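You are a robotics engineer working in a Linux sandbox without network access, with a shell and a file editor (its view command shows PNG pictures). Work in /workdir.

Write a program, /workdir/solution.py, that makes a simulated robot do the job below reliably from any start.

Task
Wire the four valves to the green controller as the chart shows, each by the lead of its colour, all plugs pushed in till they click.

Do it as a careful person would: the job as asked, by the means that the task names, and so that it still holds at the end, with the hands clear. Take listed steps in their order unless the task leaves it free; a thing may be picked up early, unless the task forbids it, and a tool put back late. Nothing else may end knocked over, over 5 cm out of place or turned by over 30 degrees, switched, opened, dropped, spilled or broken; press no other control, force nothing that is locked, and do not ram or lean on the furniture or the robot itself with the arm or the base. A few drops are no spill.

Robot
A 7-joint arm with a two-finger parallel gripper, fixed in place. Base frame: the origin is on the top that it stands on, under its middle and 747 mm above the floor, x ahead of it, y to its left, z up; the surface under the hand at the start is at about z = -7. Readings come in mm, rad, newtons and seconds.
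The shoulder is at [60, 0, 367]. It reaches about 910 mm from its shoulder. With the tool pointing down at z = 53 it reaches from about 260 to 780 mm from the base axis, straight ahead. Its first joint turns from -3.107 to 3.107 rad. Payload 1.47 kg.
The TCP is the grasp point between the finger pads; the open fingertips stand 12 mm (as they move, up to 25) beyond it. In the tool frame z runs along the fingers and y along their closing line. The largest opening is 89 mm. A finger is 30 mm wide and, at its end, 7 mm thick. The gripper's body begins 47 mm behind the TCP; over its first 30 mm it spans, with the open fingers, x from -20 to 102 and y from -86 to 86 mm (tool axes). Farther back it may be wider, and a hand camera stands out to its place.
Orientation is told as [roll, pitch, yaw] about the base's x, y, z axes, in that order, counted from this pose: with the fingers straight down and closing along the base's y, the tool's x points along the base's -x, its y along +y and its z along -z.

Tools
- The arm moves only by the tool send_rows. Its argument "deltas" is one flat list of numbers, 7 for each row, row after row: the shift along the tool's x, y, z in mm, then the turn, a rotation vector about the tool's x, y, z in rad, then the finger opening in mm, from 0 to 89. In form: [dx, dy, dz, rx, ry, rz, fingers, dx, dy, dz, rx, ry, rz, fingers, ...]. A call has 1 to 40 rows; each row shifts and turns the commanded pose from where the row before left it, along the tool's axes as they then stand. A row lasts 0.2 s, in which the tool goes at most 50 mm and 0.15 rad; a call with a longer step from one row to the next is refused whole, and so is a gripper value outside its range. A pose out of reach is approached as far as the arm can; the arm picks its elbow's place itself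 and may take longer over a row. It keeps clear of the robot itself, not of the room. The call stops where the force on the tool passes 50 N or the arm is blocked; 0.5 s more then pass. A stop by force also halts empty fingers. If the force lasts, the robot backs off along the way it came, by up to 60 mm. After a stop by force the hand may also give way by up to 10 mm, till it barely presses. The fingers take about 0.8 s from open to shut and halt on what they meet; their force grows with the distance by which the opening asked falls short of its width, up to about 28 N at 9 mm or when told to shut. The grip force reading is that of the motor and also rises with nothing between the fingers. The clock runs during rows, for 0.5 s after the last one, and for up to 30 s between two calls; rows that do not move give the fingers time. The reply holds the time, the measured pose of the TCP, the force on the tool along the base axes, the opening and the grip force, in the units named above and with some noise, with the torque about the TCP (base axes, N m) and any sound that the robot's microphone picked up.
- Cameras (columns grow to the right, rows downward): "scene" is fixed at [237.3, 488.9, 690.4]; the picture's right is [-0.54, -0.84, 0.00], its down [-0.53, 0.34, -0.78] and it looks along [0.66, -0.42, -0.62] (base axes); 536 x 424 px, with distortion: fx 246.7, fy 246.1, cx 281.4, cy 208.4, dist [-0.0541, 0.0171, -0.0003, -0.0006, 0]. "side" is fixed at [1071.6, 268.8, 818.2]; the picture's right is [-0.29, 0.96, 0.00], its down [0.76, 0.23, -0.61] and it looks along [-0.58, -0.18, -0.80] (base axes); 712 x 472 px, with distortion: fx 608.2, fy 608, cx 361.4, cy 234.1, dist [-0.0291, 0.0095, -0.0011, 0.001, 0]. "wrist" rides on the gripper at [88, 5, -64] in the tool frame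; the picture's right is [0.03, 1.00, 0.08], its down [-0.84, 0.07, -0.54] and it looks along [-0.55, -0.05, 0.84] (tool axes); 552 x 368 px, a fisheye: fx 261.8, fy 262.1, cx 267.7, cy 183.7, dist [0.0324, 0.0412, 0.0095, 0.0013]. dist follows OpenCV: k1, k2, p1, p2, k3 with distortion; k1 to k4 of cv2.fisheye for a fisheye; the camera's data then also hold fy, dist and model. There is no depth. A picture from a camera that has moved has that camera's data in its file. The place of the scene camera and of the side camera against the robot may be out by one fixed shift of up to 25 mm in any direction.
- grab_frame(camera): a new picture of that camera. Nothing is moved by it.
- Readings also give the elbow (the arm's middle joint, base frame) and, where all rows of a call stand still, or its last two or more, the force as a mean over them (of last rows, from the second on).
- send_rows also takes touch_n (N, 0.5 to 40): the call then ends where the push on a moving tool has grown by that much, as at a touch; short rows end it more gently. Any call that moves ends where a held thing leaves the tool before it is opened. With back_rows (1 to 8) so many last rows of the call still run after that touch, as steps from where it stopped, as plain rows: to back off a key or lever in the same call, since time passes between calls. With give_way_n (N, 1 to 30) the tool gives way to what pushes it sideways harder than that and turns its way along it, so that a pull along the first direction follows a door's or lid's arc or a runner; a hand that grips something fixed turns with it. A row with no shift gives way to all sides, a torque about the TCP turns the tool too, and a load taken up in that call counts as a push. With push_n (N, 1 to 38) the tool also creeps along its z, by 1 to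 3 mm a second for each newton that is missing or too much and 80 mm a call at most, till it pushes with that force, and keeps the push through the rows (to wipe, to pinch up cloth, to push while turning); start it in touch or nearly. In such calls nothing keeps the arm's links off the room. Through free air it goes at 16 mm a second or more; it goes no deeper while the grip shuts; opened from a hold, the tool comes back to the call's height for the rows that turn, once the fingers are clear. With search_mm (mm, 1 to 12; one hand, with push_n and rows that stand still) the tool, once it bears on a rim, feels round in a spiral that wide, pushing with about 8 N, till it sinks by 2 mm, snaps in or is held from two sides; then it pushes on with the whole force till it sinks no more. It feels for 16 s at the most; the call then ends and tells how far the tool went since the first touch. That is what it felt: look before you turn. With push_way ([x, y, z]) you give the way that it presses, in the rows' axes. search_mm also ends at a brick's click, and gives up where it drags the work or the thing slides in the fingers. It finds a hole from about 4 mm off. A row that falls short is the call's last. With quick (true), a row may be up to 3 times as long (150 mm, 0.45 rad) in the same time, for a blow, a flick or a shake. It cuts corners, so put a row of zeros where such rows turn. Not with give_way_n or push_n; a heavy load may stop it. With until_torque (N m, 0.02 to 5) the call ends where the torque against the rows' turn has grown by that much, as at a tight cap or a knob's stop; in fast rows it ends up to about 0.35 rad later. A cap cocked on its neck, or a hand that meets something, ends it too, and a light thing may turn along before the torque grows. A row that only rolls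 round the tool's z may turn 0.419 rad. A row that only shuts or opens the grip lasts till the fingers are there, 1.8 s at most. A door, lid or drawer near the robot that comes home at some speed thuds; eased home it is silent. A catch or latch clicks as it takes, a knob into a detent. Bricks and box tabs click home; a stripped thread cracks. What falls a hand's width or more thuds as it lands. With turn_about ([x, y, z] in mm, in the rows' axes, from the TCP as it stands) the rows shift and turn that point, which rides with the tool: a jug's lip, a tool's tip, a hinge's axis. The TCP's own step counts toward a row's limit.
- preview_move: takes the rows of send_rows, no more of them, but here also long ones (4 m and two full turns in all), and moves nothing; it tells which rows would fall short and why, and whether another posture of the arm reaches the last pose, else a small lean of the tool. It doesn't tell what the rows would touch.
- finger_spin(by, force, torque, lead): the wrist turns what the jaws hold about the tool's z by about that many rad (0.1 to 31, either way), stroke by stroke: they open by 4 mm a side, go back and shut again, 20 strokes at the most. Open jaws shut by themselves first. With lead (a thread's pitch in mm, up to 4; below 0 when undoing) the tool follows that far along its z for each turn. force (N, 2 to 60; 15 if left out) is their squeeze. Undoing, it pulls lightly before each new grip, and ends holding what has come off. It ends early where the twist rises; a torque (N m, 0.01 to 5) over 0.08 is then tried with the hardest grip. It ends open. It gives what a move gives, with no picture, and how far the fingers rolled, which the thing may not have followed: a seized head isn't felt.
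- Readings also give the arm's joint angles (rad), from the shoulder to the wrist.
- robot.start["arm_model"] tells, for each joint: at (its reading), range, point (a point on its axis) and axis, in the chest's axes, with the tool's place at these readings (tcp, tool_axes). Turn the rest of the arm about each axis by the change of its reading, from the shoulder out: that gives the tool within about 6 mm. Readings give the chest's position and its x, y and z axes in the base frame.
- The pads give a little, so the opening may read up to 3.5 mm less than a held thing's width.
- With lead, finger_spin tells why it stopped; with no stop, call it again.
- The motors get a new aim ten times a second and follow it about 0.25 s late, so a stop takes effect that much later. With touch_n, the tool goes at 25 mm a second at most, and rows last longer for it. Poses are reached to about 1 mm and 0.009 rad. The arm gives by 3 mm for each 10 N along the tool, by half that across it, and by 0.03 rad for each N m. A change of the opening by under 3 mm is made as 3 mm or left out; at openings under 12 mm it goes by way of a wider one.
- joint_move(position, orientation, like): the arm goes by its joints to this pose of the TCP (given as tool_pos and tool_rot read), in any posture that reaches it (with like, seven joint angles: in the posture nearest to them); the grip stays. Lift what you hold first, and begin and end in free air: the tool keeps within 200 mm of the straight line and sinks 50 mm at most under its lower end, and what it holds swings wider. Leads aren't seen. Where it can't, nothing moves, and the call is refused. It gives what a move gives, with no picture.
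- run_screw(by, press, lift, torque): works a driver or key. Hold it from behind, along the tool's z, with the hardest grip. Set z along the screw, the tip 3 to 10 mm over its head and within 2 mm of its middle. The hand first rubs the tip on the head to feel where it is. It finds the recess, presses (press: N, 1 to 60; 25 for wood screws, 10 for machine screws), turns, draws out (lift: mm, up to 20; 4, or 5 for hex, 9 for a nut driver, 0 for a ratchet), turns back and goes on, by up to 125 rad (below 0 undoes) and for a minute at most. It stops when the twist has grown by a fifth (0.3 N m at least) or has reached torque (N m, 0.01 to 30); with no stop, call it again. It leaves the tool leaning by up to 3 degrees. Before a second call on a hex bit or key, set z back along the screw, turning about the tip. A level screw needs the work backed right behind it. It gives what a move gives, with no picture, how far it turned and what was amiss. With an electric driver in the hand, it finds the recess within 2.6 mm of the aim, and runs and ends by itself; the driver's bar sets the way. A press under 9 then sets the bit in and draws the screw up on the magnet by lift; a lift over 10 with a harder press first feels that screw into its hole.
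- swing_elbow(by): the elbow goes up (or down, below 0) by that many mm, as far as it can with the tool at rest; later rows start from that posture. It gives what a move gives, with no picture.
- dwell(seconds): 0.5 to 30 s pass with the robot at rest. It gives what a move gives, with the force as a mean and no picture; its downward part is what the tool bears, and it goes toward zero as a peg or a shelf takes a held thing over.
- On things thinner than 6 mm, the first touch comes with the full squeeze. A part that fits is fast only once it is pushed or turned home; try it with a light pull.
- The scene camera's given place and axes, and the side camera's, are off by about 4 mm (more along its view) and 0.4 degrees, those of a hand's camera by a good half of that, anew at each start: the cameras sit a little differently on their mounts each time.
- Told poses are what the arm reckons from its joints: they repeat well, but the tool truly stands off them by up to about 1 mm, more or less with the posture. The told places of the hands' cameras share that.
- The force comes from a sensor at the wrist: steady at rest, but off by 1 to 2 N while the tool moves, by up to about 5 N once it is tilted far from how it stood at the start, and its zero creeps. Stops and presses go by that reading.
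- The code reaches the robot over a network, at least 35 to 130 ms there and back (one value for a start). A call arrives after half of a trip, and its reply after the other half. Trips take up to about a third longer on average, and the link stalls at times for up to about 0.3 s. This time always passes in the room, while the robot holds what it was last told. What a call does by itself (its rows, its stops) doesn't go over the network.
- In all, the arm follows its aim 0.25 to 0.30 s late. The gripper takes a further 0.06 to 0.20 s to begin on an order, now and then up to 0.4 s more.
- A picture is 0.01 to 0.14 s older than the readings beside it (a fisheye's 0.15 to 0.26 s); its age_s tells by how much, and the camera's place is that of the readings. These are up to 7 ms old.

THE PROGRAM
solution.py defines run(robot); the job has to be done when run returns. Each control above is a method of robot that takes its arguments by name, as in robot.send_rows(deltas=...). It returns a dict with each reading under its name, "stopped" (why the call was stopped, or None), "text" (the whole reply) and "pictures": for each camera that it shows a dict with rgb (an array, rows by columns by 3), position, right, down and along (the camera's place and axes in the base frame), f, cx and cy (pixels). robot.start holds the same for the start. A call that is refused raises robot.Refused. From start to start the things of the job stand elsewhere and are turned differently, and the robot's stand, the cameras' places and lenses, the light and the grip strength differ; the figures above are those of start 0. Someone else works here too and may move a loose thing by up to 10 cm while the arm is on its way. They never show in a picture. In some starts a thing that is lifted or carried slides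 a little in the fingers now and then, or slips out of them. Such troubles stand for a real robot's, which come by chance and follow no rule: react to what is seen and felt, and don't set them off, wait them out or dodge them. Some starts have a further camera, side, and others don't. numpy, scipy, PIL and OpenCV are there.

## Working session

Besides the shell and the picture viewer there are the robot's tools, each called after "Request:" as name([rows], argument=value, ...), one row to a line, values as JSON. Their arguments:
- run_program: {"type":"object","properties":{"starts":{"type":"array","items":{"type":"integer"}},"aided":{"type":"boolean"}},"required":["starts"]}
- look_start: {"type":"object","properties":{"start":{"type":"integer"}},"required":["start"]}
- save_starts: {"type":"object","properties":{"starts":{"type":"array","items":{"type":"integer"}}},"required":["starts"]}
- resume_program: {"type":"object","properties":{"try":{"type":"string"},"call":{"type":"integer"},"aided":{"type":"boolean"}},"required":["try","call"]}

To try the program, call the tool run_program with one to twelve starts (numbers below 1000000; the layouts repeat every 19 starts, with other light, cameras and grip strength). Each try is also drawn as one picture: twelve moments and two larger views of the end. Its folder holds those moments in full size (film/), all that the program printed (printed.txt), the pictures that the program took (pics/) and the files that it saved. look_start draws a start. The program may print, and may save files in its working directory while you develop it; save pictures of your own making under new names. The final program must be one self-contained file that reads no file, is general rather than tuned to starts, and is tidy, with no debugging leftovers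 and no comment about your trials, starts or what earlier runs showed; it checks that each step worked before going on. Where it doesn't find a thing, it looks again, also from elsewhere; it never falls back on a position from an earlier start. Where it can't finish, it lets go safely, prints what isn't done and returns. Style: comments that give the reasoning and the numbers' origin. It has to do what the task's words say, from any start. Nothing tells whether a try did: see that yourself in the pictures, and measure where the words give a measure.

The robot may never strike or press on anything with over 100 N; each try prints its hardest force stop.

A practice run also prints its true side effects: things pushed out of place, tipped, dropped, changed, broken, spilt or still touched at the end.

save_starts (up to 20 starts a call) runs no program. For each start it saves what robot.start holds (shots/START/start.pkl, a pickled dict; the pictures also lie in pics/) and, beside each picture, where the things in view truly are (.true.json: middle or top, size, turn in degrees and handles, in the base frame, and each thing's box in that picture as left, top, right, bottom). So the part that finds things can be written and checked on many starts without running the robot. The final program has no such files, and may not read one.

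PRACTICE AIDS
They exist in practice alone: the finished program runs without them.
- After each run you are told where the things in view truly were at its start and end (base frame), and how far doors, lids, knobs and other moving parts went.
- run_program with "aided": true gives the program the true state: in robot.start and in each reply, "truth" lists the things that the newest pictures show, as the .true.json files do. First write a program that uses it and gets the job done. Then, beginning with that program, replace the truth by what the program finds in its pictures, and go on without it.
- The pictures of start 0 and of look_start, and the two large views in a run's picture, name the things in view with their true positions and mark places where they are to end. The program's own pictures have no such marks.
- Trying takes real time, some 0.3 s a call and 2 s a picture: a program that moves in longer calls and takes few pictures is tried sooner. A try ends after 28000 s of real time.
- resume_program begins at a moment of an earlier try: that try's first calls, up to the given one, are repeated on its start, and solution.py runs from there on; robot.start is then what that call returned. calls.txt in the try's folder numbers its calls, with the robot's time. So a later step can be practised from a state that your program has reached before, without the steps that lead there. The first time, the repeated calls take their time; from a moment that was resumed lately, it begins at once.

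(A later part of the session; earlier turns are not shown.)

Request:
run_program(starts=[20025,21028,22006,23019,24031,25005,26013,27021,28011,29019])

```text
start 20025: the program ran to its end; ended at 2109 s after 1144 calls; force stops 0; side effects: none; picture: runs/054_start20025/film.png
truly, at the start (base frame, mm): red lead middle [591.0, 68.0, -3.0]; red plug middle [852.0, 140.0, 1.0], turned 101.0 degrees; red plug middle [334.0, 56.0, 1.0], turned 80.0 degrees; blue lead middle [554.0, 14.0, -3.0]; blue plug middle [818.0, 115.0, 1.0], turned 115.0 degrees; blue plug middle [291.0, -54.0, 1.0], turned -118.0 degrees; yellow lead middle [439.0, 8.0, -3.0]; yellow plug middle [698.0, 31.0, 1.0], turned 131.0 degrees; yellow plug middle [208.0, -47.0, 1.0], turned 159.0 degrees; green lead middle [456.0, -121.0, -3.0]; green plug middle [711.0, -47.0, 1.0], turned -117.0 degrees; green plug middle [216.0, -123.0, 1.0], turned -146.0 degrees; wiring chart middle [582.0, -273.0, 124.0], turned -179.0 degrees
truly, at the end (base frame, mm): red lead middle [397.0, 155.0, 95.0]; red plug middle [532.0, 192.0, 64.0], turned 82.0 degrees; red plug middle [323.0, 167.0, 92.0], turned 5.0 degrees; blue lead middle [621.0, 111.0, 73.0]; blue plug middle [724.0, 207.0, 89.0], turned -23.0 degrees; blue plug middle [497.0, 189.0, 63.0], turned 94.0 degrees; yellow lead middle [396.0, 107.0, 87.0]; yellow plug middle [462.0, 185.0, 64.0], turned -77.0 degrees; yellow plug middle [235.0, 158.0, 89.0], turned 120.0 degrees; green lead middle [562.0, 103.0, 81.0]; green plug middle [636.0, 198.0, 89.0], turned -84.0 degrees; green plug middle [426.0, 182.0, 63.0], turned 147.0 degrees; wiring chart middle [582.0, -273.0, 124.0], turned -179.0 degrees
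Looking again: the hand did not get through (stopped in row 4: the force on the tool changed by as much as was asked; the commanded pose now lies on the row's line, as far along as the tool got).
Looking again: the hand did not get through (stopped in row 5: the force on the tool changed by as much as was asked; the commanded pose now lies on the row's line, as far along as the tool got).
All eight plugs have clicked and are seen in their sockets.

start 21028: the program ran to its end; ended at 1418 s after 798 calls; force stops 0; side effects: none; picture: runs/054_start21028/film.png
truly, at the start (base frame, mm): red lead middle [603.0, -20.0, -2.0]; red plug middle [849.0, -57.0, 2.0], turned 114.0 degrees; red plug middle [336.0, 11.0, 2.0], turned 82.0 degrees; blue lead middle [523.0, -140.0, -3.0]; blue plug middle [803.0, -122.0, 2.0], turned -94.0 degrees; blue plug middle [280.0, -235.0, 2.0], turned 151.0 degrees; yellow lead middle [488.0, -17.0, -2.0]; yellow plug middle [760.0, -13.0, 2.0], turned 114.0 degrees; yellow plug middle [224.0, -6.0, 2.0], turned -117.0 degrees; green lead middle [481.0, -72.0, 0.0]; green plug middle [735.0, -184.0, 2.0], turned 147.0 degrees; green plug middle [210.0, -71.0, 2.0], turned -144.0 degrees; wiring chart middle [600.0, -333.0, 118.0], turned -169.0 degrees
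truly, at the end (base frame, mm): red lead middle [417.0, 23.0, 103.0]; red plug middle [559.0, 105.0, 65.0], turned -7.0 degrees; red plug middle [345.0, 110.0, 91.0], turned 15.0 degrees; blue lead middle [643.0, 14.0, 62.0]; blue plug middle [753.0, 92.0, 91.0], turned -59.0 degrees; blue plug middle [523.0, 107.0, 66.0], turned 87.0 degrees; yellow lead middle [375.0, 51.0, 75.0]; yellow plug middle [487.0, 109.0, 65.0], turned 175.0 degrees; yellow plug middle [256.0, 114.0, 91.0], turned 88.0 degrees; green lead middle [507.0, 33.0, 66.0]; green plug middle [664.0, 96.0, 91.0], turned -142.0 degrees; green plug middle [451.0, 110.0, 65.0], turned 86.0 degrees; wiring chart middle [600.0, -333.0, 118.0], turned -169.0 degrees
Looking again: the hand did not get through (stopped in row 4: the force on the tool changed by as much as was asked; the commanded pose now lies on the row's line, as far along as the tool got).
All eight plugs have clicked and are seen in their sockets.

start 22006: the program ran to its end; ended at 1558 s after 891 calls; force stops 0; side effects: none; picture: runs/054_start22006/film.png
truly, at the start (base frame, mm): red lead middle [577.0, -72.0, -5.0]; red plug middle [852.0, -107.0, 0.0], turned -93.0 degrees; red plug middle [302.0, -46.0, 0.0], turned 14.0 degrees; blue lead middle [601.0, -129.0, -3.0]; blue plug middle [872.0, -146.0, 0.0], turned -83.0 degrees; blue plug middle [330.0, -87.0, 0.0], turned 98.0 degrees; yellow lead middle [482.0, -28.0, -5.0]; yellow plug middle [754.0, -32.0, 0.0], turned -75.0 degrees; yellow plug middle [215.0, 38.0, 0.0], turned -110.0 degrees; green lead middle [400.0, -16.0, -3.0]; green plug middle [624.0, -115.0, 0.0], turned 131.0 degrees; green plug middle [173.0, 23.0, 1.0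], turned 133.0 degrees; wiring chart middle [461.0, -275.0, 126.0], turned -171.0 degrees
truly, at the end (base frame, mm): red lead middle [450.0, 37.0, 96.0]; red plug middle [556.0, 124.0, 63.0], turned -93.0 degrees; red plug middle [343.0, 129.0, 89.0], turned 130.0 degrees; blue lead middle [596.0, 41.0, 69.0]; blue plug middle [520.0, 125.0, 63.0], turned -28.0 degrees; blue plug middle [751.0, 109.0, 89.0], turned 112.0 degrees; yellow lead middle [385.0, 47.0, 91.0]; yellow plug middle [485.0, 127.0, 63.0], turned -93.0 degrees; yellow plug middle [254.0, 134.0, 89.0], turned 155.0 degrees; green lead middle [511.0, 50.0, 94.0]; green plug middle [661.0, 113.0, 89.0], turned -82.0 degrees; green plug middle [448.0, 129.0, 63.0], turned 105.0 degrees; wiring chart middle [474.0, -298.0, 126.0], turned -158.0 degrees
All eight plugs have clicked and are seen in their sockets.

start 23019: the program ran to its end; ended at 1515 s after 849 calls; force stops 0; side effects: none; picture: runs/054_start23019/film.png
truly, at the start (base frame, mm): red lead middle [423.0, -52.0, -3.0]; red plug middle [692.0, -99.0, 0.0], turned 179.0 degrees; red plug middle [153.0, -5.0, 0.0], turned 78.0 degrees; blue lead middle [453.0, -170.0, -5.0]; blue plug middle [724.0, -242.0, 0.0], turned 91.0 degrees; blue plug middle [223.0, -27.0, 0.0], turned 17.0 degrees; yellow lead middle [523.0, -56.0, -4.0]; yellow plug middle [785.0, -109.0, 0.0], turned -89.0 degrees; yellow plug middle [263.0, -17.0, 0.0], turned 103.0 degrees; green lead middle [581.0, -78.0, -4.0]; green plug middle [861.0, -56.0, 0.0], turned 95.0 degrees; green plug middle [301.0, -95.0, 0.0], turned 86.0 degrees; wiring chart middle [469.0, -327.0, 125.0], turned 171.0 degrees
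truly, at the end (base frame, mm): red lead middle [410.0, 22.0, 55.0]; red plug middle [544.0, 81.0, 58.0], turned -95.0 degrees; red plug middle [345.0, 99.0, 82.0], turned 72.0 degrees; blue lead middle [587.0, -7.0, 52.0]; blue plug middle [725.0, 56.0, 83.0], turned -32.0 degrees; blue plug middle [510.0, 85.0, 59.0], turned 80.0 degrees; yellow lead middle [405.0, 30.0, 61.0]; yellow plug middle [477.0, 89.0, 58.0], turned -73.0 degrees; yellow plug middle [262.0, 108.0, 83.0], turned 40.0 degrees; green lead middle [490.0, 33.0, 75.0]; green plug middle [641.0, 66.0, 84.0], turned 149.0 degrees; green plug middle [443.0, 92.0, 58.0], turned -142.0 degrees; wiring chart middle [469.0, -327.0, 125.0], turned 171.0 degrees
Looking again: the hand did not get through (stopped in row 7: the force on the tool changed by as much as was asked; the commanded pose now lies on the row's line, as far along as the tool got).
All eight plugs have clicked and are seen in their sockets.

start 24031: the program ran to its end; ended at 1612 s after 852 calls; force stops 0; side effects: none; picture: runs/054_start24031/film.png
truly, at the start (base frame, mm): red lead middle [580.0, -54.0, -4.0]; red plug middle [815.0, 50.0, -2.0], turned -38.0 degrees; red plug middle [346.0, -115.0, 0.0], turned 154.0 degrees; blue lead middle [434.0, -83.0, -6.0]; blue plug middle [711.0, -102.0, -2.0], turned -75.0 degrees; blue plug middle [196.0, -8.0, -2.0], turned 80.0 degrees; yellow lead middle [433.0, -37.0, -5.0]; yellow plug middle [701.0, 25.0, -2.0], turned -82.0 degrees; yellow plug middle [171.0, -34.0, -2.0], turned -125.0 degrees; green lead middle [531.0, -82.0, -6.0]; green plug middle [812.0, -78.0, -2.0], turned 102.0 degrees; green plug middle [270.0, -131.0, -2.0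], turned -51.0 degrees; wiring chart middle [454.0, -283.0, 134.0], turned -170.0 degrees
truly, at the end (base frame, mm): red lead middle [427.0, 49.0, 67.0]; red plug middle [546.0, 131.0, 59.0], turned -112.0 degrees; red plug middle [339.0, 122.0, 85.0], turned 35.0 degrees; blue lead middle [596.0, 54.0, 61.0]; blue plug middle [735.0, 130.0, 84.0], turned -68.0 degrees; blue plug middle [511.0, 130.0, 59.0], turned 71.0 degrees; yellow lead middle [376.0, 38.0, 88.0]; yellow plug middle [476.0, 130.0, 59.0], turned -88.0 degrees; yellow plug middle [252.0, 120.0, 84.0], turned 114.0 degrees; green lead middle [563.0, 48.0, 67.0]; green plug middle [649.0, 129.0, 84.0], turned -136.0 degrees; green plug middle [441.0, 129.0, 59.0], turned 91.0 degrees; wiring chart middle [454.0, -283.0, 134.0], turned -170.0 degrees
Looking again: the hand did not get through (None).
Looking again: the hand did not get through (stopped in row 4: the held thing left the tool; the commanded pose is now the measured one).
All eight plugs have clicked and are seen in their sockets.

start 25005: the program ran to its end; ended at 2146 s after 1156 calls; force stops 0; side effects: none; picture: runs/054_start25005/film.png
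truly, at the start (base frame, mm): red lead middle [437.0, 20.0, 1.0]; red plug middle [708.0, -1.0, 4.0], turned 170.0 degrees; red plug middle [173.0, 49.0, 4.0], turned -111.0 degrees; blue lead middle [563.0, -28.0, 0.0]; blue plug middle [831.0, -78.0, 4.0], turned 81.0 degrees; blue plug middle [290.0, -21.0, 4.0], turned 98.0 degrees; yellow lead middle [498.0, 58.0, 0.0]; yellow plug middle [765.0, 100.0, 4.0], turned -86.0 degrees; yellow plug middle [226.0, 36.0, 4.0], turned 89.0 degrees; green lead middle [439.0, -45.0, 1.0]; green plug middle [666.0, -49.0, 4.0], turned -167.0 degrees; green plug middle [188.0, -101.0, 4.0], turned -121.0 degrees; wiring chart middle [567.0, -197.0, 132.0], turned -173.0 degrees
truly, at the end (base frame, mm): red lead middle [429.0, 87.0, 81.0]; red plug middle [534.0, 187.0, 64.0], turned -81.0 degrees; red plug middle [334.0, 161.0, 88.0], turned 97.0 degrees; blue lead middle [594.0, 113.0, 106.0]; blue plug middle [718.0, 201.0, 88.0], turned -129.0 degrees; blue plug middle [500.0, 183.0, 64.0], turned 96.0 degrees; yellow lead middle [366.0, 88.0, 92.0]; yellow plug middle [467.0, 180.0, 64.0], turned 116.0 degrees; yellow plug middle [250.0, 152.0, 88.0], turned -66.0 degrees; green lead middle [556.0, 100.0, 82.0]; green plug middle [634.0, 192.0, 88.0], turned -83.0 degrees; green plug middle [433.0, 176.0, 64.0], turned 109.0 degrees; wiring chart middle [567.0, -197.0, 132.0], turned -173.0 degrees
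Looking again: the hand did not get through (None).
All eight plugs have clicked and are seen in their sockets.

start 26013: the program ran to its end; ended at 1035 s after 584 calls; force stops 0; side effects: none; picture: runs/054_start26013/film.png
truly, at the start (base frame, mm): red lead middle [592.0, -98.0, -1.0]; red plug middle [863.0, -113.0, 4.0], turned 84.0 degrees; red plug middle [351.0, 5.0, 4.0], turned 141.0 degrees; blue lead middle [485.0, -151.0, -1.0]; blue plug middle [769.0, -157.0, 4.0], turned 87.0 degrees; blue plug middle [201.0, -140.0, 4.0], turned 87.0 degrees; yellow lead middle [429.0, -39.0, -1.0]; yellow plug middle [696.0, -29.0, 4.0], turned -83.0 degrees; yellow plug middle [157.0, -11.0, 4.0], turned 88.0 degrees; green lead middle [569.0, -105.0, 0.0]; green plug middle [825.0, -145.0, 4.0], turned 130.0 degrees; green plug middle [310.0, -87.0, 4.0], turned -126.0 degrees; wiring chart middle [594.0, -299.0, 122.0], turned 166.0 degrees
truly, at the end (base frame, mm): red lead middle [456.0, 21.0, 92.0]; red plug middle [561.0, 102.0, 64.0], turned -95.0 degrees; red plug middle [354.0, 112.0, 90.0], turned 150.0 degrees; blue lead middle [627.0, -1.0, 104.0]; blue plug middle [749.0, 83.0, 89.0], turned -119.0 degrees; blue plug middle [526.0, 104.0, 64.0], turned 86.0 degrees; yellow lead middle [390.0, 25.0, 93.0]; yellow plug middle [492.0, 107.0, 65.0], turned -94.0 degrees; yellow plug middle [268.0, 119.0, 90.0], turned 147.0 degrees; green lead middle [560.0, 8.0, 99.0]; green plug middle [663.0, 89.0, 89.0], turned -99.0 degrees; green plug middle [457.0, 109.0, 64.0], turned 90.0 degrees; wiring chart middle [594.0, -299.0, 122.0], turned 166.0 degrees
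All eight plugs have clicked and are seen in their sockets.

start 27021: the program ran to its end; ended at 1132 s after 618 calls; force stops 0; side effects: none; picture: runs/054_start27021/film.png
truly, at the start (base frame, mm): red lead middle [557.0, -10.0, -2.0]; red plug middle [826.0, 23.0, 2.0], turned -82.0 degrees; red plug middle [289.0, -18.0, 2.0], turned -107.0 degrees; blue lead middle [518.0, -114.0, -2.0]; blue plug middle [787.0, -63.0, 2.0], turned -101.0 degrees; blue plug middle [250.0, -137.0, 2.0], turned -112.0 degrees; yellow lead middle [451.0, 43.0, -2.0]; yellow plug middle [708.0, 52.0, 2.0], turned -125.0 degrees; yellow plug middle [190.0, -30.0, 2.0], turned 119.0 degrees; green lead middle [523.0, -25.0, -2.0]; green plug middle [773.0, 37.0, 2.0], turned -92.0 degrees; green plug middle [287.0, -83.0, 2.0], turned -120.0 degrees
truly, at the end (base frame, mm): red lead middle [413.0, 77.0, 95.0]; red plug middle [515.0, 182.0, 60.0], turned -85.0 degrees; red plug middle [319.0, 157.0, 84.0], turned 99.0 degrees; blue lead middle [605.0, 93.0, 94.0]; blue plug middle [696.0, 195.0, 84.0], turned -87.0 degrees; blue plug middle [482.0, 178.0, 60.0], turned 96.0 degrees; yellow lead middle [355.0, 75.0, 90.0]; yellow plug middle [449.0, 175.0, 60.0], turned -74.0 degrees; yellow plug middle [237.0, 149.0, 84.0], turned 115.0 degrees; green lead middle [513.0, 86.0, 84.0]; green plug middle [613.0, 187.0, 84.0], turned -113.0 degrees; green plug middle [416.0, 172.0, 60.0], turned 95.0 degrees; wiring chart middle [575.0, -293.0, 123.0], turned -178.0 degrees
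All eight plugs have clicked and are seen in their sockets.

start 28011: the program ran to its end; ended at 1346 s after 765 calls; force stops 0; side effects: none; picture: runs/054_start28011/film.png
truly, at the start (base frame, mm): red lead middle [421.0, -90.0, 6.0]; red plug middle [676.0, -112.0, 7.0], turned -85.0 degrees; red plug middle [196.0, 52.0, 7.0], turned 44.0 degrees; blue lead middle [412.0, -137.0, 3.0]; blue plug middle [678.0, -156.0, 7.0], turned 112.0 degrees; blue plug middle [172.0, -212.0, 7.0], turned 155.0 degrees; yellow lead middle [431.0, -83.0, 2.0]; yellow plug middle [664.0, -40.0, 7.0], turned 138.0 degrees; yellow plug middle [169.0, -44.0, 7.0], turned 91.0 degrees; green lead middle [533.0, -143.0, 2.0]; green plug middle [813.0, -102.0, 7.0], turned 99.0 degrees; green plug middle [253.0, -185.0, 7.0], turned 98.0 degrees; wiring chart middle [430.0, -336.0, 139.0], turned 176.0 degrees
truly, at the end (base frame, mm): red lead middle [468.0, 40.0, 76.0]; red plug middle [555.0, 111.0, 66.0], turned 85.0 degrees; red plug middle [355.0, 114.0, 90.0], turned 16.0 degrees; blue lead middle [586.0, 31.0, 93.0]; blue plug middle [739.0, 99.0, 90.0], turned -87.0 degrees; blue plug middle [521.0, 112.0, 66.0], turned -1.0 degrees; yellow lead middle [390.0, 36.0, 75.0]; yellow plug middle [488.0, 113.0, 66.0], turned -92.0 degrees; yellow plug middle [270.0, 117.0, 90.0], turned 133.0 degrees; green lead middle [545.0, 26.0, 75.0]; green plug middle [654.0, 102.0, 90.0], turned 106.0 degrees; green plug middle [454.0, 115.0, 66.0], turned -103.0 degrees; wiring chart middle [430.0, -336.0, 139.0], turned 176.0 degrees
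All eight plugs have clicked and are seen in their sockets.

start 29019: the program ran to its end; ended at 1160 s after 637 calls; force stops 0; side effects: none; picture: runs/054_start29019/film.png
truly, at the start (base frame, mm): red lead middle [581.0, -119.0, 1.0]; red plug middle [838.0, -127.0, 4.0], turned -157.0 degrees; red plug middle [346.0, 5.0, 3.0], turned 63.0 degrees; blue lead middle [379.0, -226.0, -1.0]; blue plug middle [645.0, -182.0, 3.0], turned 115.0 degrees; blue plug middle [107.0, -177.0, 3.0], turned 88.0 degrees; yellow lead middle [403.0, -45.0, -1.0]; yellow plug middle [648.0, -34.0, 4.0], turned -82.0 degrees; yellow plug middle [159.0, 62.0, 3.0], turned 57.0 degrees; green lead middle [543.0, -122.0, -1.0]; green plug middle [810.0, -179.0, 4.0], turned -110.0 degrees; green plug middle [274.0, -56.0, 3.0], turned 60.0 degrees
truly, at the end (base frame, mm): red lead middle [482.0, 11.0, 88.0]; red plug middle [570.0, 87.0, 62.0], turned -96.0 degrees; red plug middle [371.0, 106.0, 87.0], turned -165.0 degrees; blue lead middle [615.0, -11.0, 101.0]; blue plug middle [751.0, 61.0, 87.0], turned -144.0 degrees; blue plug middle [536.0, 91.0, 62.0], turned 84.0 degrees; yellow lead middle [421.0, 26.0, 93.0]; yellow plug middle [503.0, 95.0, 62.0], turned -70.0 degrees; yellow plug middle [287.0, 115.0, 87.0], turned 151.0 degrees; green lead middle [558.0, -8.0, 85.0]; green plug middle [668.0, 71.0, 87.0], turned -78.0 degrees; green plug middle [469.0, 99.0, 62.0], turned 84.0 degrees; wiring chart middle [454.0, -354.0, 128.0], turned 180.0 degrees
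All eight plugs have clicked and are seen in their sockets.
```

```bash
cd /workdir; ls; md5sum solution.py; wc -l src/*.py; ls dev; ls -d */ | head -30
```

```text
__pycache__
build.sh
dev
pics
runs
shots
solution.py
src
start0
a97b4979ab9ca8dc62f4ef9f678a6167  solution.py
  176 src/a_geom.py
   96 src/b_arm.py
  116 src/c_board.py
   28 src/d_colour.py
  131 src/e_chart.py
  160 src/f_plugs.py
  318 src/g_plan.py
  578 src/h_job.py
 1603 total
across.py
across2.py
base.py
before.py
blue.sh
brief.sh
cands.py
caught.py
caught_all.py
clean.py
collect1.py
collect2.py
corner.py
crop.py
data.py
debug.py
e1.py
ed.py
elbow.py
evalplug.py
evalplug2.py
free80.py
gate.py
ins.sh
layfit.py
laylist.py
lays.pkl
lays.py
laystat.py
mkresume.py
mont.py
off.py
old_arm.py
p11.py
p11b.py
p11c.py
p11d.py
p11e.py
p11f.py
p11g.py
p11h.py
picks.py
plan_all.py
plot.py
post.py
push2.py
pushes.py
quiet.py
seated.py
seated2.py
solution_v12.py
src_v10
src_v11
src_v12
src_v13
src_v14
src_v3
src_v4
src_v5
src_v6
src_v9
sum.sh
t1.py
t2.py
t3.py
t_anchor.py
t_blue.py
t_clean.py
t_drop.py
t_free.py
t_free2.py
t_free3.py
t_pre.py
t_probe.py
t_resume.py
t_sq2.py
t_squeeze.py
t_unhook.py
t_v.py
touch.py
tr.sh
troubles.sh
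why.py
why2.py
x.py
__pycache__/
dev/
pics/
runs/
shots/
src/
start0/
```

```bash
cd /workdir; cat src/h_job.py
```

```text
# --------------------------------------------------------------------- job

SNAG = 5.0            # a carried lead pulls with under 1 N, and the reading strays by about 2
GRIP_HOLDS = 28.0     # at more, a plug slides between the pads
HARDEST_PUSH = 42.0   # push fits take up to about 35 N
HARDEST_PULL = 20.0   # on a cord; one that has caught in a fold comes out sideways at 12 to 18 N
RELEASED = 21.0       # an opening that frees a plug and still keeps off its neighbours
# How to feel for a socket: degrees to tip the plug and mm to go aside.  The pads centre a plug sideways, but
# the cord's weight may have tipped it between them, and 6 degrees move the pin's end by 3 mm.
PROBES = ((0, 0), (-6, 0), (6, 0), (-12, 0), (12, 0), (-3, 2.6), (-3, -2.6), (3, -2.6), (3, 2.6))
MOST_ROUNDS = 80      # of looking and acting; eight are the least
CHART_IN_PLACE = 20.0   # well inside the 50 mm allowed, and well over the 7 mm to which it is seen
PATIENCE = 24         # rounds without a click, after which the job is given up


def backed_off(seat, by=60.0):
    """Drawn back along the fingers, till a seated plug's cord is out from between them."""
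    return seat.shifted(-by * seat.axes[:, 2])


class Job:
    def __init__(self, robot):
        self.arm = Arm(robot)
        self.board = self.chart = self.chart_at_first = self.wiring = None
        self.table_heights = []   # as seen, and as felt at each grasp
        self.clicked = set()    # sockets whose plug has clicked and has been seen there since
        self.way_back = []      # poses that lead to where the held thing was taken
        self.way_out = []       # and those that lead up from there
        self.stalled = 0        # rounds since the last click
        self.tried = defaultdict(list)   # by colour, the places where a plug was to be laid in these rounds
        self.misses = dict.fromkeys(COLOURS, 0)   # grasps of its plug since that was last laid out
        self.caught = {}        # by colour, the end of the chart in which a cord has caught
        self.pulls = 0          # tries at freeing one

    # ---- looking

    def over_board(self, along, outward, up, turn, lean):
        return Pose(self.board.point(along, outward, up), self.board.heading + deg(turn), deg(lean))

    @property
    def middle(self):
        """High over the leads: where each round begins."""
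        return self.over_board(80, -150, 250, 0, 0)

    def look_from(self, *where):
        pose = self.over_board(*where)
        while self.chart and pose.place[2] < 350 and grazes(self.chart, self.arm.pose, pose):
            pose = pose.shifted(10 * UP)
        while slack(pose) < 25:
            pose = pose.shifted(5 * unit((SHOULDER - pose.place) * FLAT))
        self.arm.feel(pose)   # a view from short of there serves as well
        return self.arm.look()

    def untwist(self, pose):
        """Elbow up and wrist straight: from there the hand can turn furthest both ways."""
        self.arm.swing(pose, [heading_of(pose.place - SHOULDER), 0.0, 0.0, 2.0, 0.0, 1.2, -np.pi / 2])

    def measure_board(self):
        arm = self.arm
        arm.go(arm.pose.shifted((400 - arm.place[2]) * UP))
        for place in ([480.0, 120, 380], [480.0, 220, 380], [540.0, 40, 380], [420.0, 160, 320]):
            self.untwist(Pose(np.array(place), np.pi / 2, deg(8)))
            rough = find_socket_pattern(arm.look())
            if rough is None:
                continue
            self.board = Board(rough)
            # The hand turns and leans widely, which sets the camera's own error apart from the sockets' places.
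            views = [self.look_from(*where) for where in (
                (190, -55, 140, 0, 15), (0, -55, 140, 0, 15), (-160, -40, 140, 0, 12), (-150, 0, 160, 20, -25),
                (120, 0, 160, 20, -25), (160, -20, 160, 70, 20), (-40, 0, 160, -70, 5))]
            try:
                sockets, arm.mount_error = fit_sockets(views, rough)
            except Trouble as trouble:
                print(f"Looking again: {trouble}.")
                continue
            self.board = Board(sockets)
            self.table_heights = [self.board.origin[2]]
            return views
        raise Trouble("the valve board was not found")

    def chart_views(self):
        """Views towards the chart, which faces the board across the leads; each is taken only when it is asked for."""
        for along, outward in ((30, -150), (130, -170), (-70, -170), (30, -60)):
            yield self.look_from(along, outward, 250, 0, -50)

    def read_chart(self, board_views):
        for view in self.chart_views():
            self.chart = find_chart(view, self.board.origin[2])
            try:
                if self.chart:
                    return read_wiring(self.chart, view, self.board, board_views)
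            except Trouble as trouble:
                print(f"Looking again: {trouble}.")
        raise Trouble("the chart could not be read")

    def follow_chart(self):
        """The chart stands loose, so its place is checked before the hand goes near it."""
        self.arm.opening = OPEN
        self.arm.feel(self.middle)
        self.untwist(self.middle)
        for view in self.chart_views():
            chart = self.chart if self.chart.still_there(view) else find_chart(view, self.board.origin[2])
            if chart:
                self.chart = chart
                return

    def survey(self):
        views = [self.look_from(along, outward, 250, 0, 25)
                 for along, outward in ((-110, -150), (-170, -300), (220, -300), (130, -150))]
        self.arm.go(self.middle)
        scene = Scene(views, self.board, self.chart, np.median(self.table_heights))
        if any(len(scene.loose[colour]) < len(self.open_sockets(colour)) for colour in COLOURS):
            # A finger or a cord hides a plug.  With the hand turned towards either end they hide other places.
            views += [self.look_from(along, outward, 250, turn, 35) for along, outward, turn in (
                (-30, -200, 70), (-110, -290, 70), (170, -290, -70), (70, -200, -70))]
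            self.arm.go(self.middle)
            self.untwist(self.middle)
            scene = Scene(views, self.board, self.chart, np.median(self.table_heights))
        return scene

    def plugs_seen(self):
        """For each socket, how much of a plug of the right colour is seen to stand in it, from the labels' side."""
        self.arm.go(self.over_board(0, -60, 250, 0, 0))
        views = [self.look_from(along, 20, 210, 20, -30) for along in (-210, -140, -20, 110)]
        self.arm.go(self.over_board(0, -100, 280, 0, 0))
        shares = {}
        for colour, sockets in self.wiring.items():
            for index in sockets:
                body = self.board.sockets[index] + np.outer(np.arange(2.0, PLUG_LENGTH - 3), UP)[None]
                shares[index] = np.mean([view.sample(body, view.colours[colour]) > PLUG_COLOUR
                                         for view in views if view.shows(body).all()] or 0)
        return shares

    # ---- taking hold and letting go

    def reaches(self, grasp, *then):
        return self.arm.can_go(replace(self.arm.pose, heading=grasp.heading), *grasp.way_out[::-1], grasp.pose, *then)

    def approach(self, grasp):
        """Come down with shut fingers, so that no loop of cord gets between them, and look."""
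        _, hover, gate = grasp.way_out
        self.arm.opening = 0.0
        # Turned first, while the elbow is still ahead of the shoulder; else the first joint winds up to its limit.
        self.arm.go(replace(self.arm.pose, heading=gate.heading), gate)
        self.arm.go(hover, step=15)
        return self.arm.look()

    def close_on(self, scene, grasp):
        """Feel down to the table, come off it again, and shut."""
        arm = self.arm
        self.way_out = grasp.way_out
        arm.go(grasp.way_out[0], touch=SNAG)
        arm.fingers(grasp.opening)
        if not arm.feel(grasp.pose.shifted(5 * UP), grasp.pose.shifted(-3 * UP), touch=4, step=2):
            early = arm.place[2] - grasp.pose.place[2]
            if early > CORD_WIDTH + 1:
                raise Trouble("a finger landed on something")
            if abs(grasp.corner[2] + early - scene.table) < CORD_WIDTH - 1:   # any more is a cord under a finger
                self.table_heights.append(grasp.corner[2] + early)
        arm.nudge(0.8 * UP)
        self.way_back = [arm.pose.shifted(3 * UP)]
        arm.fingers(0)

    def carry(self, *poses):
        for pose in poses:
            self.arm.go(pose, touch=SNAG)
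            self.way_back.insert(0, pose)

    def let_go(self):
        """Lay down what is still held where it was taken, and lift the hand clear."""
        arm = self.arm
        if self.way_back and arm.width > 1:
            arm.feel(*self.way_back, touch=2 * SNAG)
        arm.fingers(max(arm.opening, arm.width + 6, 16))
        if self.way_out and np.linalg.norm((arm.place - self.way_out[0].place) * FLAT) < 10:
            arm.feel(*(pose for pose in self.way_out[:2] if pose.place[2] > arm.place[2]), touch=SNAG)
        self.way_back, self.way_out = [], []
        if arm.place[2] < 170:
            above = arm.pose.shifted(30 * UP)
            arm.feel(above, Pose(within_reach(arm.place, 200), above.heading, 0.0), touch=2 * SNAG)

    def take_plug(self, scene, plug, grasp):
        """Take the plug, and tell how it sits in the tool frame."""
        arm = self.arm
        view = self.approach(grasp)
        outline = outline_at(view, plug.colour, plug.middle)
        if outline is None:
            raise Trouble(f"the {plug.colour} plug is no longer where it was seen")
        middle = view.at_height(view.pixel(view.origin + outline.ray), plug.middle[2])
        normal, aside = np.cross(outline.ray, outline.way), np.cross(UP, plug.way)
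        way = unit(plug.way - (plug.way @ normal) / (aside @ normal) * aside)   # swung round into the outline's plane
        if np.linalg.norm(middle - plug.middle) > 8 or way @ plug.way < 0.96:
            raise Trouble(f"the {plug.colour} plug has moved")
        self.close_on(scene, scene.plug_grasp(Plug(plug.colour, middle, way), grasp.lean, grasp.opening, grasp.side))
        if abs(arm.width - 2 * scene.radius) > 1.5:
            raise Trouble(f"the fingers closed to {arm.width:.1f} mm, which is not just a plug")
        middle = middle + (np.median(self.table_heights) - scene.table) * UP
        return Plug(plug.colour, (middle - arm.place) @ arm.axes * [1, 0, 1], unit(way @ arm.axes * [1, 0, 1]))

    def take_hold(self, scene, hold, grasp):
        arm, colour, steps = self.arm, hold.plug.colour, np.arange(-4.0, 5)
        view = self.approach(grasp)
        if view.sample(grid(hold.place, EAST, NORTH, steps, steps), view.colours[colour]).max() < PLUG_COLOUR:
            raise Trouble(f"the {colour} lead is no longer where it was seen")
        self.close_on(scene, grasp)
        if not hold.width - 3 < arm.width < hold.width * self.board.scale + 1.3:   # the pads give by up to 3 mm
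            raise Trouble(f"the fingers closed to {arm.width:.1f} mm, which is not the {colour} lead alone")

    def put_down(self, drop):
        self.arm.feel(drop.pose, touch=3)   # a plug that hangs close to the fingers meets the table before them
        self.way_back, self.way_out, self.arm.opening = [], drop.way_out, drop.opening
        self.let_go()

    def in_room(self, held):
        return Plug(held.colour, self.arm.place + self.arm.axes @ held.middle, self.arm.axes @ held.way)

    def as_seen(self, held, view):
        """The held plug, moved along itself to where the camera sees it."""
        arm, scale = self.arm, self.board.scale
        face = face_ahead(view, self.in_room(held), PLUG_WIDTH * scale / 2)
        if face is None or abs(face - PLUG_LENGTH * scale / 2) > 7 or arm.width < PLUG_WIDTH * scale - 2:
            raise Trouble(f"the {held.colour} plug has slipped in the fingers")
        return replace(held, middle=held.middle + (face - PLUG_LENGTH * scale / 2) * held.way)

    # ---- moving a plug to a better place

    def lay_out(self, scene, holds, other_end, choosy):
        for hold, laying, grasp, poses, drop in scene.lay_ways(holds, other_end, self.tried, choosy):
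            if self.reaches(grasp, *poses):
                self.tried[hold.plug.colour].append(laying.plug.middle)
                self.take_hold(scene, hold, grasp)
                self.carry(*poses[:2], drop.pose.shifted(20 * UP))
                self.put_down(drop)
                return True
        return False

    # ---- plugging in

    def way_in(self, seat, index, higher=0.0):
        """Finished leads loop 150 mm out from the board and 130 high.  The way keeps outside them, then goes over
        them and comes in from the labels' side, so that none is pushed ahead and ends up under the plug."""
        socket, outward = self.board.sockets[index], self.board.outward
        beyond = seat.shifted((25 + higher / 3) * outward)
        return [Pose(within_reach(socket - 200 * outward, 225 + higher), seat.heading, 0.0),
                beyond.shifted((165 + higher - socket[2]) * UP), beyond.shifted(25 * UP), seat.shifted(25 * UP)]

    def way_to_socket(self, held, grasp, index):
        """The pose in which the held plug's face rests on the socket, and the way to above it."""
        arm, board = self.arm, self.board
        socket, gate = board.sockets[index], grasp.way_out[2]
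        face = held.middle + held.way * PLUG_LENGTH * board.scale / 2
        # A wrist that has rolled over to lean far out has to roll back as it rights itself; one that has not, must not.
        early = deg([35, 0] if arm.joints[4] > 1.5 else [0, 35])
        for turn, first in itertools.product(deg([0, 20, 35, 50, -20]), early):
            seat = Pose(socket, board.heading + turn, -np.arctan2(held.way[0], held.way[2]))
            seat = seat.shifted(-seat.axes @ face)
            way = [Pose(gate.place - 40 * UP, gate.heading + first, grasp.lean / 3), *self.way_in(seat, index)]
            if arm.can_go(*way[:2]) and arm.can_go(*way, seat.shifted(-10 * UP), backed_off(seat, 70)):
                return seat, way
        raise Trouble("no way to the socket was found")

    def press(self, goal, gripped):
        """Push straight down, step by step, and ease off again.  Tells how far the plug has come."""
        arm = self.arm
        rest, clicks, outcome = arm.force, arm.clicks, "part way"
        loads, heights = [], []

        def centring():
            """Under load the arm strays sideways.  A gripped plug tells that as a force, 1 N for each 0.15 mm."""
            return (0.15 * (arm.force - rest) + (0 if gripped else 0.8 * (goal - arm.place))) * FLAT

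        for _ in range(36):
            load, off = arm.force[2] - rest[2], arm.place - goal
            loads.append(max([load, *loads]))
            heights.append(off[2])
            sunk = np.interp(4.0, loads, heights) - off[2]
            if arm.clicks > clicks:
< truncated lines 278-290 >
...[2] > 4:
                arm.nudge(centring() + 0.35 * (arm.force[2] - rest[2]) * UP)
        return outcome

    def insert(self, index, seat):
        """Push the held plug in; True if it clicks.  The socket takes a pin up to 2 mm off, else feel around."""
        arm = self.arm
        between_pads = self.board.sockets[index] + 20 * UP
        for tip, aside in PROBES:
            goal = seat.tipped(deg(tip), between_pads).shifted(aside * seat.axes[:, 1])
            if goal.lean < deg(-60):   # the camera would near the table
                continue
            above = goal.shifted((PIN_LENGTH + 6) * UP)
            arm.go(above, touch=SNAG)
            arm.feel(goal.shifted((PIN_LENGTH + 1) * UP), touch=2, step=2)
            outcome = self.press(goal.place, gripped=True)
            if outcome == "part way" and not self.pin_is_caught():
                raise Trouble("the plug has slid in the fingers beside its socket")
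            if outcome != "on the rim":
                return outcome == "home"
            arm.go(above, step=5)
        raise Trouble("the pin does not go into the socket")

    def pin_is_caught(self):
        """A pin in its socket lets the hand follow a sideways shift by a fifth.  A loose one must not be let go."""
        arm, places = self.arm, []
        aside = arm.axes[:, 1]
        for shift in (2.5, -5.0, 2.5):
            arm.nudge(shift * aside)
            places.append(arm.place @ aside)
        return places[0] - places[1] < 2.2

    def press_by_shoulder(self, index, heading):
        """With the fingertips on the plug's back, either side of its cord, the push does not hang on friction."""
        arm = self.arm
        goal = Pose(self.board.sockets[index] + (PLUG_LENGTH * self.board.scale + FINGER_REACH) * UP, heading, 0.0)
        arm.go(goal.shifted((PIN_LENGTH + 2) * UP), touch=SNAG)
        arm.fingers(CORD_WIDTH + 2)
        outcome = self.press(goal.place, gripped=False)
        arm.nudge(2 * UP)
        arm.fingers(RELEASED)
        return outcome == "home"

    def finish_plug(self, index, seat, home):
        """Let go of a plug that stands in its socket, press it home if it is not, and draw the hand away."""
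        arm = self.arm
        self.way_back = []
        arm.fingers(RELEASED)
        if home or any(self.press_by_shoulder(index, seat.heading) for _ in range(2)):
            self.clicked.add(index)
        arm.go(backed_off(seat), touch=SNAG)
        arm.go(Pose(within_reach(arm.place, 240), seat.heading, 0.0), step=15)
        if index not in self.clicked:
            raise Trouble("the plug did not click")

    def look_with_pin_clear(self, held, seat, index):
        """A view from over the socket.  If a loop has caught on the pin after all, go back and come in higher."""
        view, back = self.arm.look(), self.way_in(seat, index)[-2::-1]
        for higher in (50, 100):
            again = back + self.way_in(seat, index, higher)
            if cord_hides_pin(view, self.in_room(held)) and self.arm.can_go(*again):
                self.arm.go(*again, touch=SNAG)
                view = self.arm.look()
        return view

    def plug_in(self, scene, plug, grasp, index):
        held = self.take_plug(scene, plug, grasp)
        self.carry(*grasp.way_out[:2])
        held = self.as_seen(held, self.arm.look())
        seat, way = self.way_to_socket(held, grasp, index)
        self.carry(*way)
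        slid = self.as_seen(held, self.look_with_pin_clear(held, seat, index)).middle - held.middle
        seat = seat.shifted(-seat.axes @ slid)
        self.finish_plug(index, seat, self.insert(index, seat))

    def press_again(self, index):
        """Go back to a plug that stands in its socket but may not be home."""
        seat = Pose(self.board.sockets[index] + PLUG_LENGTH * UP, self.board.heading + deg(20), deg(-33))
        seat = seat.shifted(-FINGER_REACH * seat.axes[:, 2])
        self.arm.opening = RELEASED
        self.arm.go(Pose(within_reach(backed_off(seat).place, 240), seat.heading, 0.0))
        self.arm.go(backed_off(seat), seat, touch=SNAG)
        self.finish_plug(index, seat, False)

    # ---- a cord that has caught in the chart

    @property
    def chart_moved(self):
        return np.linalg.norm(self.chart.middle - self.chart_at_first.middle)

    def anchor(self, colour):
        """Of a caught lead's sockets, the one from which the cord pulls towards the fold's open end."""
        out = self.caught[colour] * self.chart.right
        return max(self.wiring[colour], key=lambda index: out @ self.board.sockets[index])

    def swing_over(self, pose):
        """By the joints, which keeps the elbow off the walls; and in short legs, which keeps the way straight."""
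        for step in self.arm.pose.steps_to(pose, 200.0, 1.0):
            self.untwist(step)

    def push_chart(self, start, goal, opening, hardest):
        """Come down beside the chart and push it towards `goal`; False if something still holds it in the end.
        It slides at under 2 N.  More is a taut cord: then the push may go further, and ends when that lets go."""
        arm, way = self.arm, unit((goal - start.place) * FLAT)
        above, over_chart = start.shifted(220 * UP), self.middle.shifted(140 * UP)
        arm.opening = opening
        arm.go(over_chart)
        self.swing_over(above)
        try:
            arm.go(start, touch=SNAG)
            rest, loads, taut = arm.force, [], False
            for _ in range(150):   # by steps, since the first knock would pass for a touch
                arm.nudge((1.5 if taut else 3.0) * way + 0.2 * (start.place - arm.place) * UP)
                loads.append((rest - arm.force) @ way)
                taut = max(loads) > SNAG
                freed = taut and max(loads[-7:]) < SNAG   # a cord that has only slid a little comes taut again
                if freed or loads[-1] > hardest or (arm.place - goal) @ way > 35 * taut:
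                    break
            arm.feel(arm.pose.shifted(-30 * way), step=10)
        finally:
            arm.feel(arm.pose.shifted((above.place - arm.place) * UP), touch=2 * SNAG)
            self.swing_over(over_chart)
        self.follow_chart()
        return loads[-1] < SNAG

    def pull_free(self, side, socket):
        """A pull at the cord would only drag the chart along.  So a socket holds the cord, and the fingers, astride
        the chart's corner, push that away.  At a slant of under 50 degrees the cord slips out at the fold's end."""
        chart, first = self.chart, self.chart_at_first
        goal = socket - (socket - first.foot) @ first.front * (first.front + side * first.right / np.tan(deg(48)))
        heading = heading_of(chart.front) + side * deg(45)
        place = chart.corner(side) + 12 * level(heading) + (FINGER_REACH + 10) * UP   # the fingertips pass over cords
        return self.push_chart(Pose(place, heading, 0.0), goal, 2 * FINGER_HALF, HARDEST_PULL)

    def free_caught_cord(self):
        """As soon as a socket holds it.  If it has not dragged the chart along by then, it was not caught after all."""
        for colour, side in list(self.caught.items()):
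            index = self.anchor(colour)
            if index in self.clicked and self.chart_moved > CHART_IN_PLACE:
                while self.pulls < 3:
                    self.pulls += 1
                    if self.pull_free(side, self.board.sockets[index]):
                        break
                del self.caught[colour]
                self.press_again(index)   # the pull may have raised the plug

    def slide_chart_back(self):
        """Freeing a cord shifts the chart sideways.  Pushed over the middle of its base, it slides back unturned."""
        for side in (-1, 1) * 2:
            edge, inward = self.chart.on_side(side), -side * self.chart.right
            by = (self.chart_at_first.middle - self.chart.middle) @ inward
            if CHART_IN_PLACE < by < 150:   # any further off, the hand has no room beside it
                # So turned and leaning, the camera clears the face, and the wrist whatever stands behind it.
                heading = untwisted(heading_of(inward) - side * deg(25))
                start = Pose(edge - (FINGER_HALF + 20) * inward, heading, deg(35))
                self.push_chart(start, edge + (by - FINGER_HALF) * inward, 0.0, SNAG)

    # ---- the whole job

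    def open_sockets(self, colour):
        return [index for index in self.wiring[colour] if index not in self.clicked]

    def pairs(self, scene, colour):
        """The lead's loose plugs, each with its socket; first the one that drags the other least."""
        board, sockets = self.board, self.open_sockets(colour)
        plugs = sorted(scene.loose[colour][:len(sockets)], key=lambda plug: plug.middle @ board.along)
        if len(plugs) < 2:
            return [(plug, min(sockets, key=lambda index: np.linalg.norm(board.sockets[index] - plug.middle)))
                    for plug in plugs]
        spans = [np.linalg.norm(board.sockets[i] - other.middle) for i, other in zip(sockets, plugs[::-1])]
        return [(plugs[i], sockets[i]) for i in np.argsort(spans)]

    def next_pairs(self, scene, colour):
        """A caught lead begins with the plug that lies in front of the chart."""
        pairs, side = self.pairs(scene, colour), self.caught.get(colour)
        return [(plug, self.anchor(colour)) for plug, _ in pairs
                if side and side * self.chart.right @ (plug.middle - self.chart.corner(side)) < 0] or pairs

    def ends(self, scene, colour):
        """The lead's plugs, as far as they are seen loose or known to be seated."""
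        return [plug for plug, _ in self.pairs(scene, colour)] + [
            Plug(colour, self.board.sockets[index] + PLUG_LENGTH / 2 * UP, -UP, seated=True)
            for index in self.wiring[colour] if index in self.clicked]

    def try_pressing(self, scene, colour):
        """A plug that is neither loose nor has clicked may stand in its socket."""
        if len(self.ends(scene, colour)) == 2 or self.misses[colour] >= 2:
            return False
        seen = self.plugs_seen()
        index = max(self.open_sockets(colour), key=seen.get)
        if seen[index] < 0.9:   # a plug that only lies there does not fill the place from all sides
            return False
        self.misses[colour] += 1
        self.press_again(index)
        return True

    def try_plugging(self, scene, pairs, choosy):
        for plug, index in pairs:
            if self.misses[plug.colour] >= 2:   # then it is laid anew first
                continue
            for grasp in filter(self.reaches, scene.plug_grasps(plug, choosy)):
                self.misses[plug.colour] += 1
                self.plug_in(scene, plug, grasp, index)
                return True
        return False

    def try_laying(self, scene, pairs, choosy):
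        for plug, _ in pairs:
            self.misses[plug.colour] = 0
            other_end = next((end for end in self.ends(scene, plug.colour) if end is not plug), None)
            if self.lay_out(scene, scene.holds_near(plug, choosy), other_end, choosy):
                return True
        return False

    def try_drawing_out(self, scene, colour):
        """A plug that is hidden or shut in is drawn out by the cord, which is followed from its other end."""
        return any(self.lay_out(scene, scene.holds_beyond(end), end, False) for end in self.ends(scene, colour)[-1:])

    def act(self, scene, colours):
        """Do the best thing that can be done: for the first lead, if that is easy; else whatever gets a plug in."""
        if self.stalled < PATIENCE / 3:   # a caught lead waits till the others are out of the way
            colours = [colour for colour in colours if colour not in self.caught] or colours
        if self.try_pressing(scene, colours[0]):
            return
        pairs = [self.next_pairs(scene, colour) for colour in colours]
        if self.stalled < 2 and (self.try_plugging(scene, pairs[0][:1 + self.stalled], choosy=True)
                                 or self.try_laying(scene, pairs[0][:1], choosy=True)):
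            return
        if self.try_plugging(scene, itertools.chain(*pairs), choosy=False):
            return
        for colour, its_pairs in zip(colours, pairs):
            if self.try_laying(scene, its_pairs, choosy=False) or self.try_drawing_out(scene, colour):
                return
        raise Trouble("no lead can be taken as it lies")

    def wire(self):
        order, everything = [], set(range(len(self.board.sockets)))
        for _ in range(MOST_ROUNDS):
            before = set(self.clicked)
            try:
                self.follow_chart()
                self.free_caught_cord()
                scene = self.survey()
                if not order:
                    self.caught = scene.caught_in_chart()
                    # Finished leads loop out over the table, so the plugs that lie nearest to the board go first.
                    order = sorted(COLOURS, key=lambda colour: min(
                        (self.board.distance(plug.middle) for plug in scene.loose[colour]), default=np.inf))
                # A lead that gives trouble for four rounds waits for the next, which may be in its way.
                self.act(scene, np.roll(list(filter(self.open_sockets, order)), -(self.stalled // 4)).tolist())
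            except Trouble as trouble:
                print(f"Looking again: {trouble}.")
                with suppress(Trouble):
                    self.let_go()
            self.stalled += 1
            for index in self.clicked - before:
                order.sort(key=lambda colour: index not in self.wiring[colour])   # its other end comes next
                self.stalled = self.misses[order[0]] = 0
                self.tried.clear()
            if self.clicked == everything:
                self.clicked = {index for index, share in self.plugs_seen().items() if share > 0.3}   # cords hide parts
            if self.clicked == everything or self.stalled == PATIENCE:
                return

    def do(self):
        self.wiring = self.read_chart(self.measure_board())
        self.chart_at_first = self.chart
        self.wire()
        self.follow_chart()
        if self.pulls:
            self.slide_chart_back()

    def report(self):
        left = [colour for colour in COLOURS if self.wiring is None or self.open_sockets(colour)]
        print(f"Not done: these leads are not plugged in at both ends: {', '.join(left)}." if left else
              "All eight plugs have clicked and are seen in their sockets.")
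        if self.wiring and self.chart_moved > 50:
            print(f"Not done: the chart stands {self.chart_moved:.0f} mm from its place.")


def run(robot):
    job = Job(robot)
    try:
        job.do()
    except (Trouble, robot.Refused) as trouble:
        print(f"Stopping: {trouble}.")
        with suppress(Trouble, robot.Refused):
            job.let_go()
    job.report()
```

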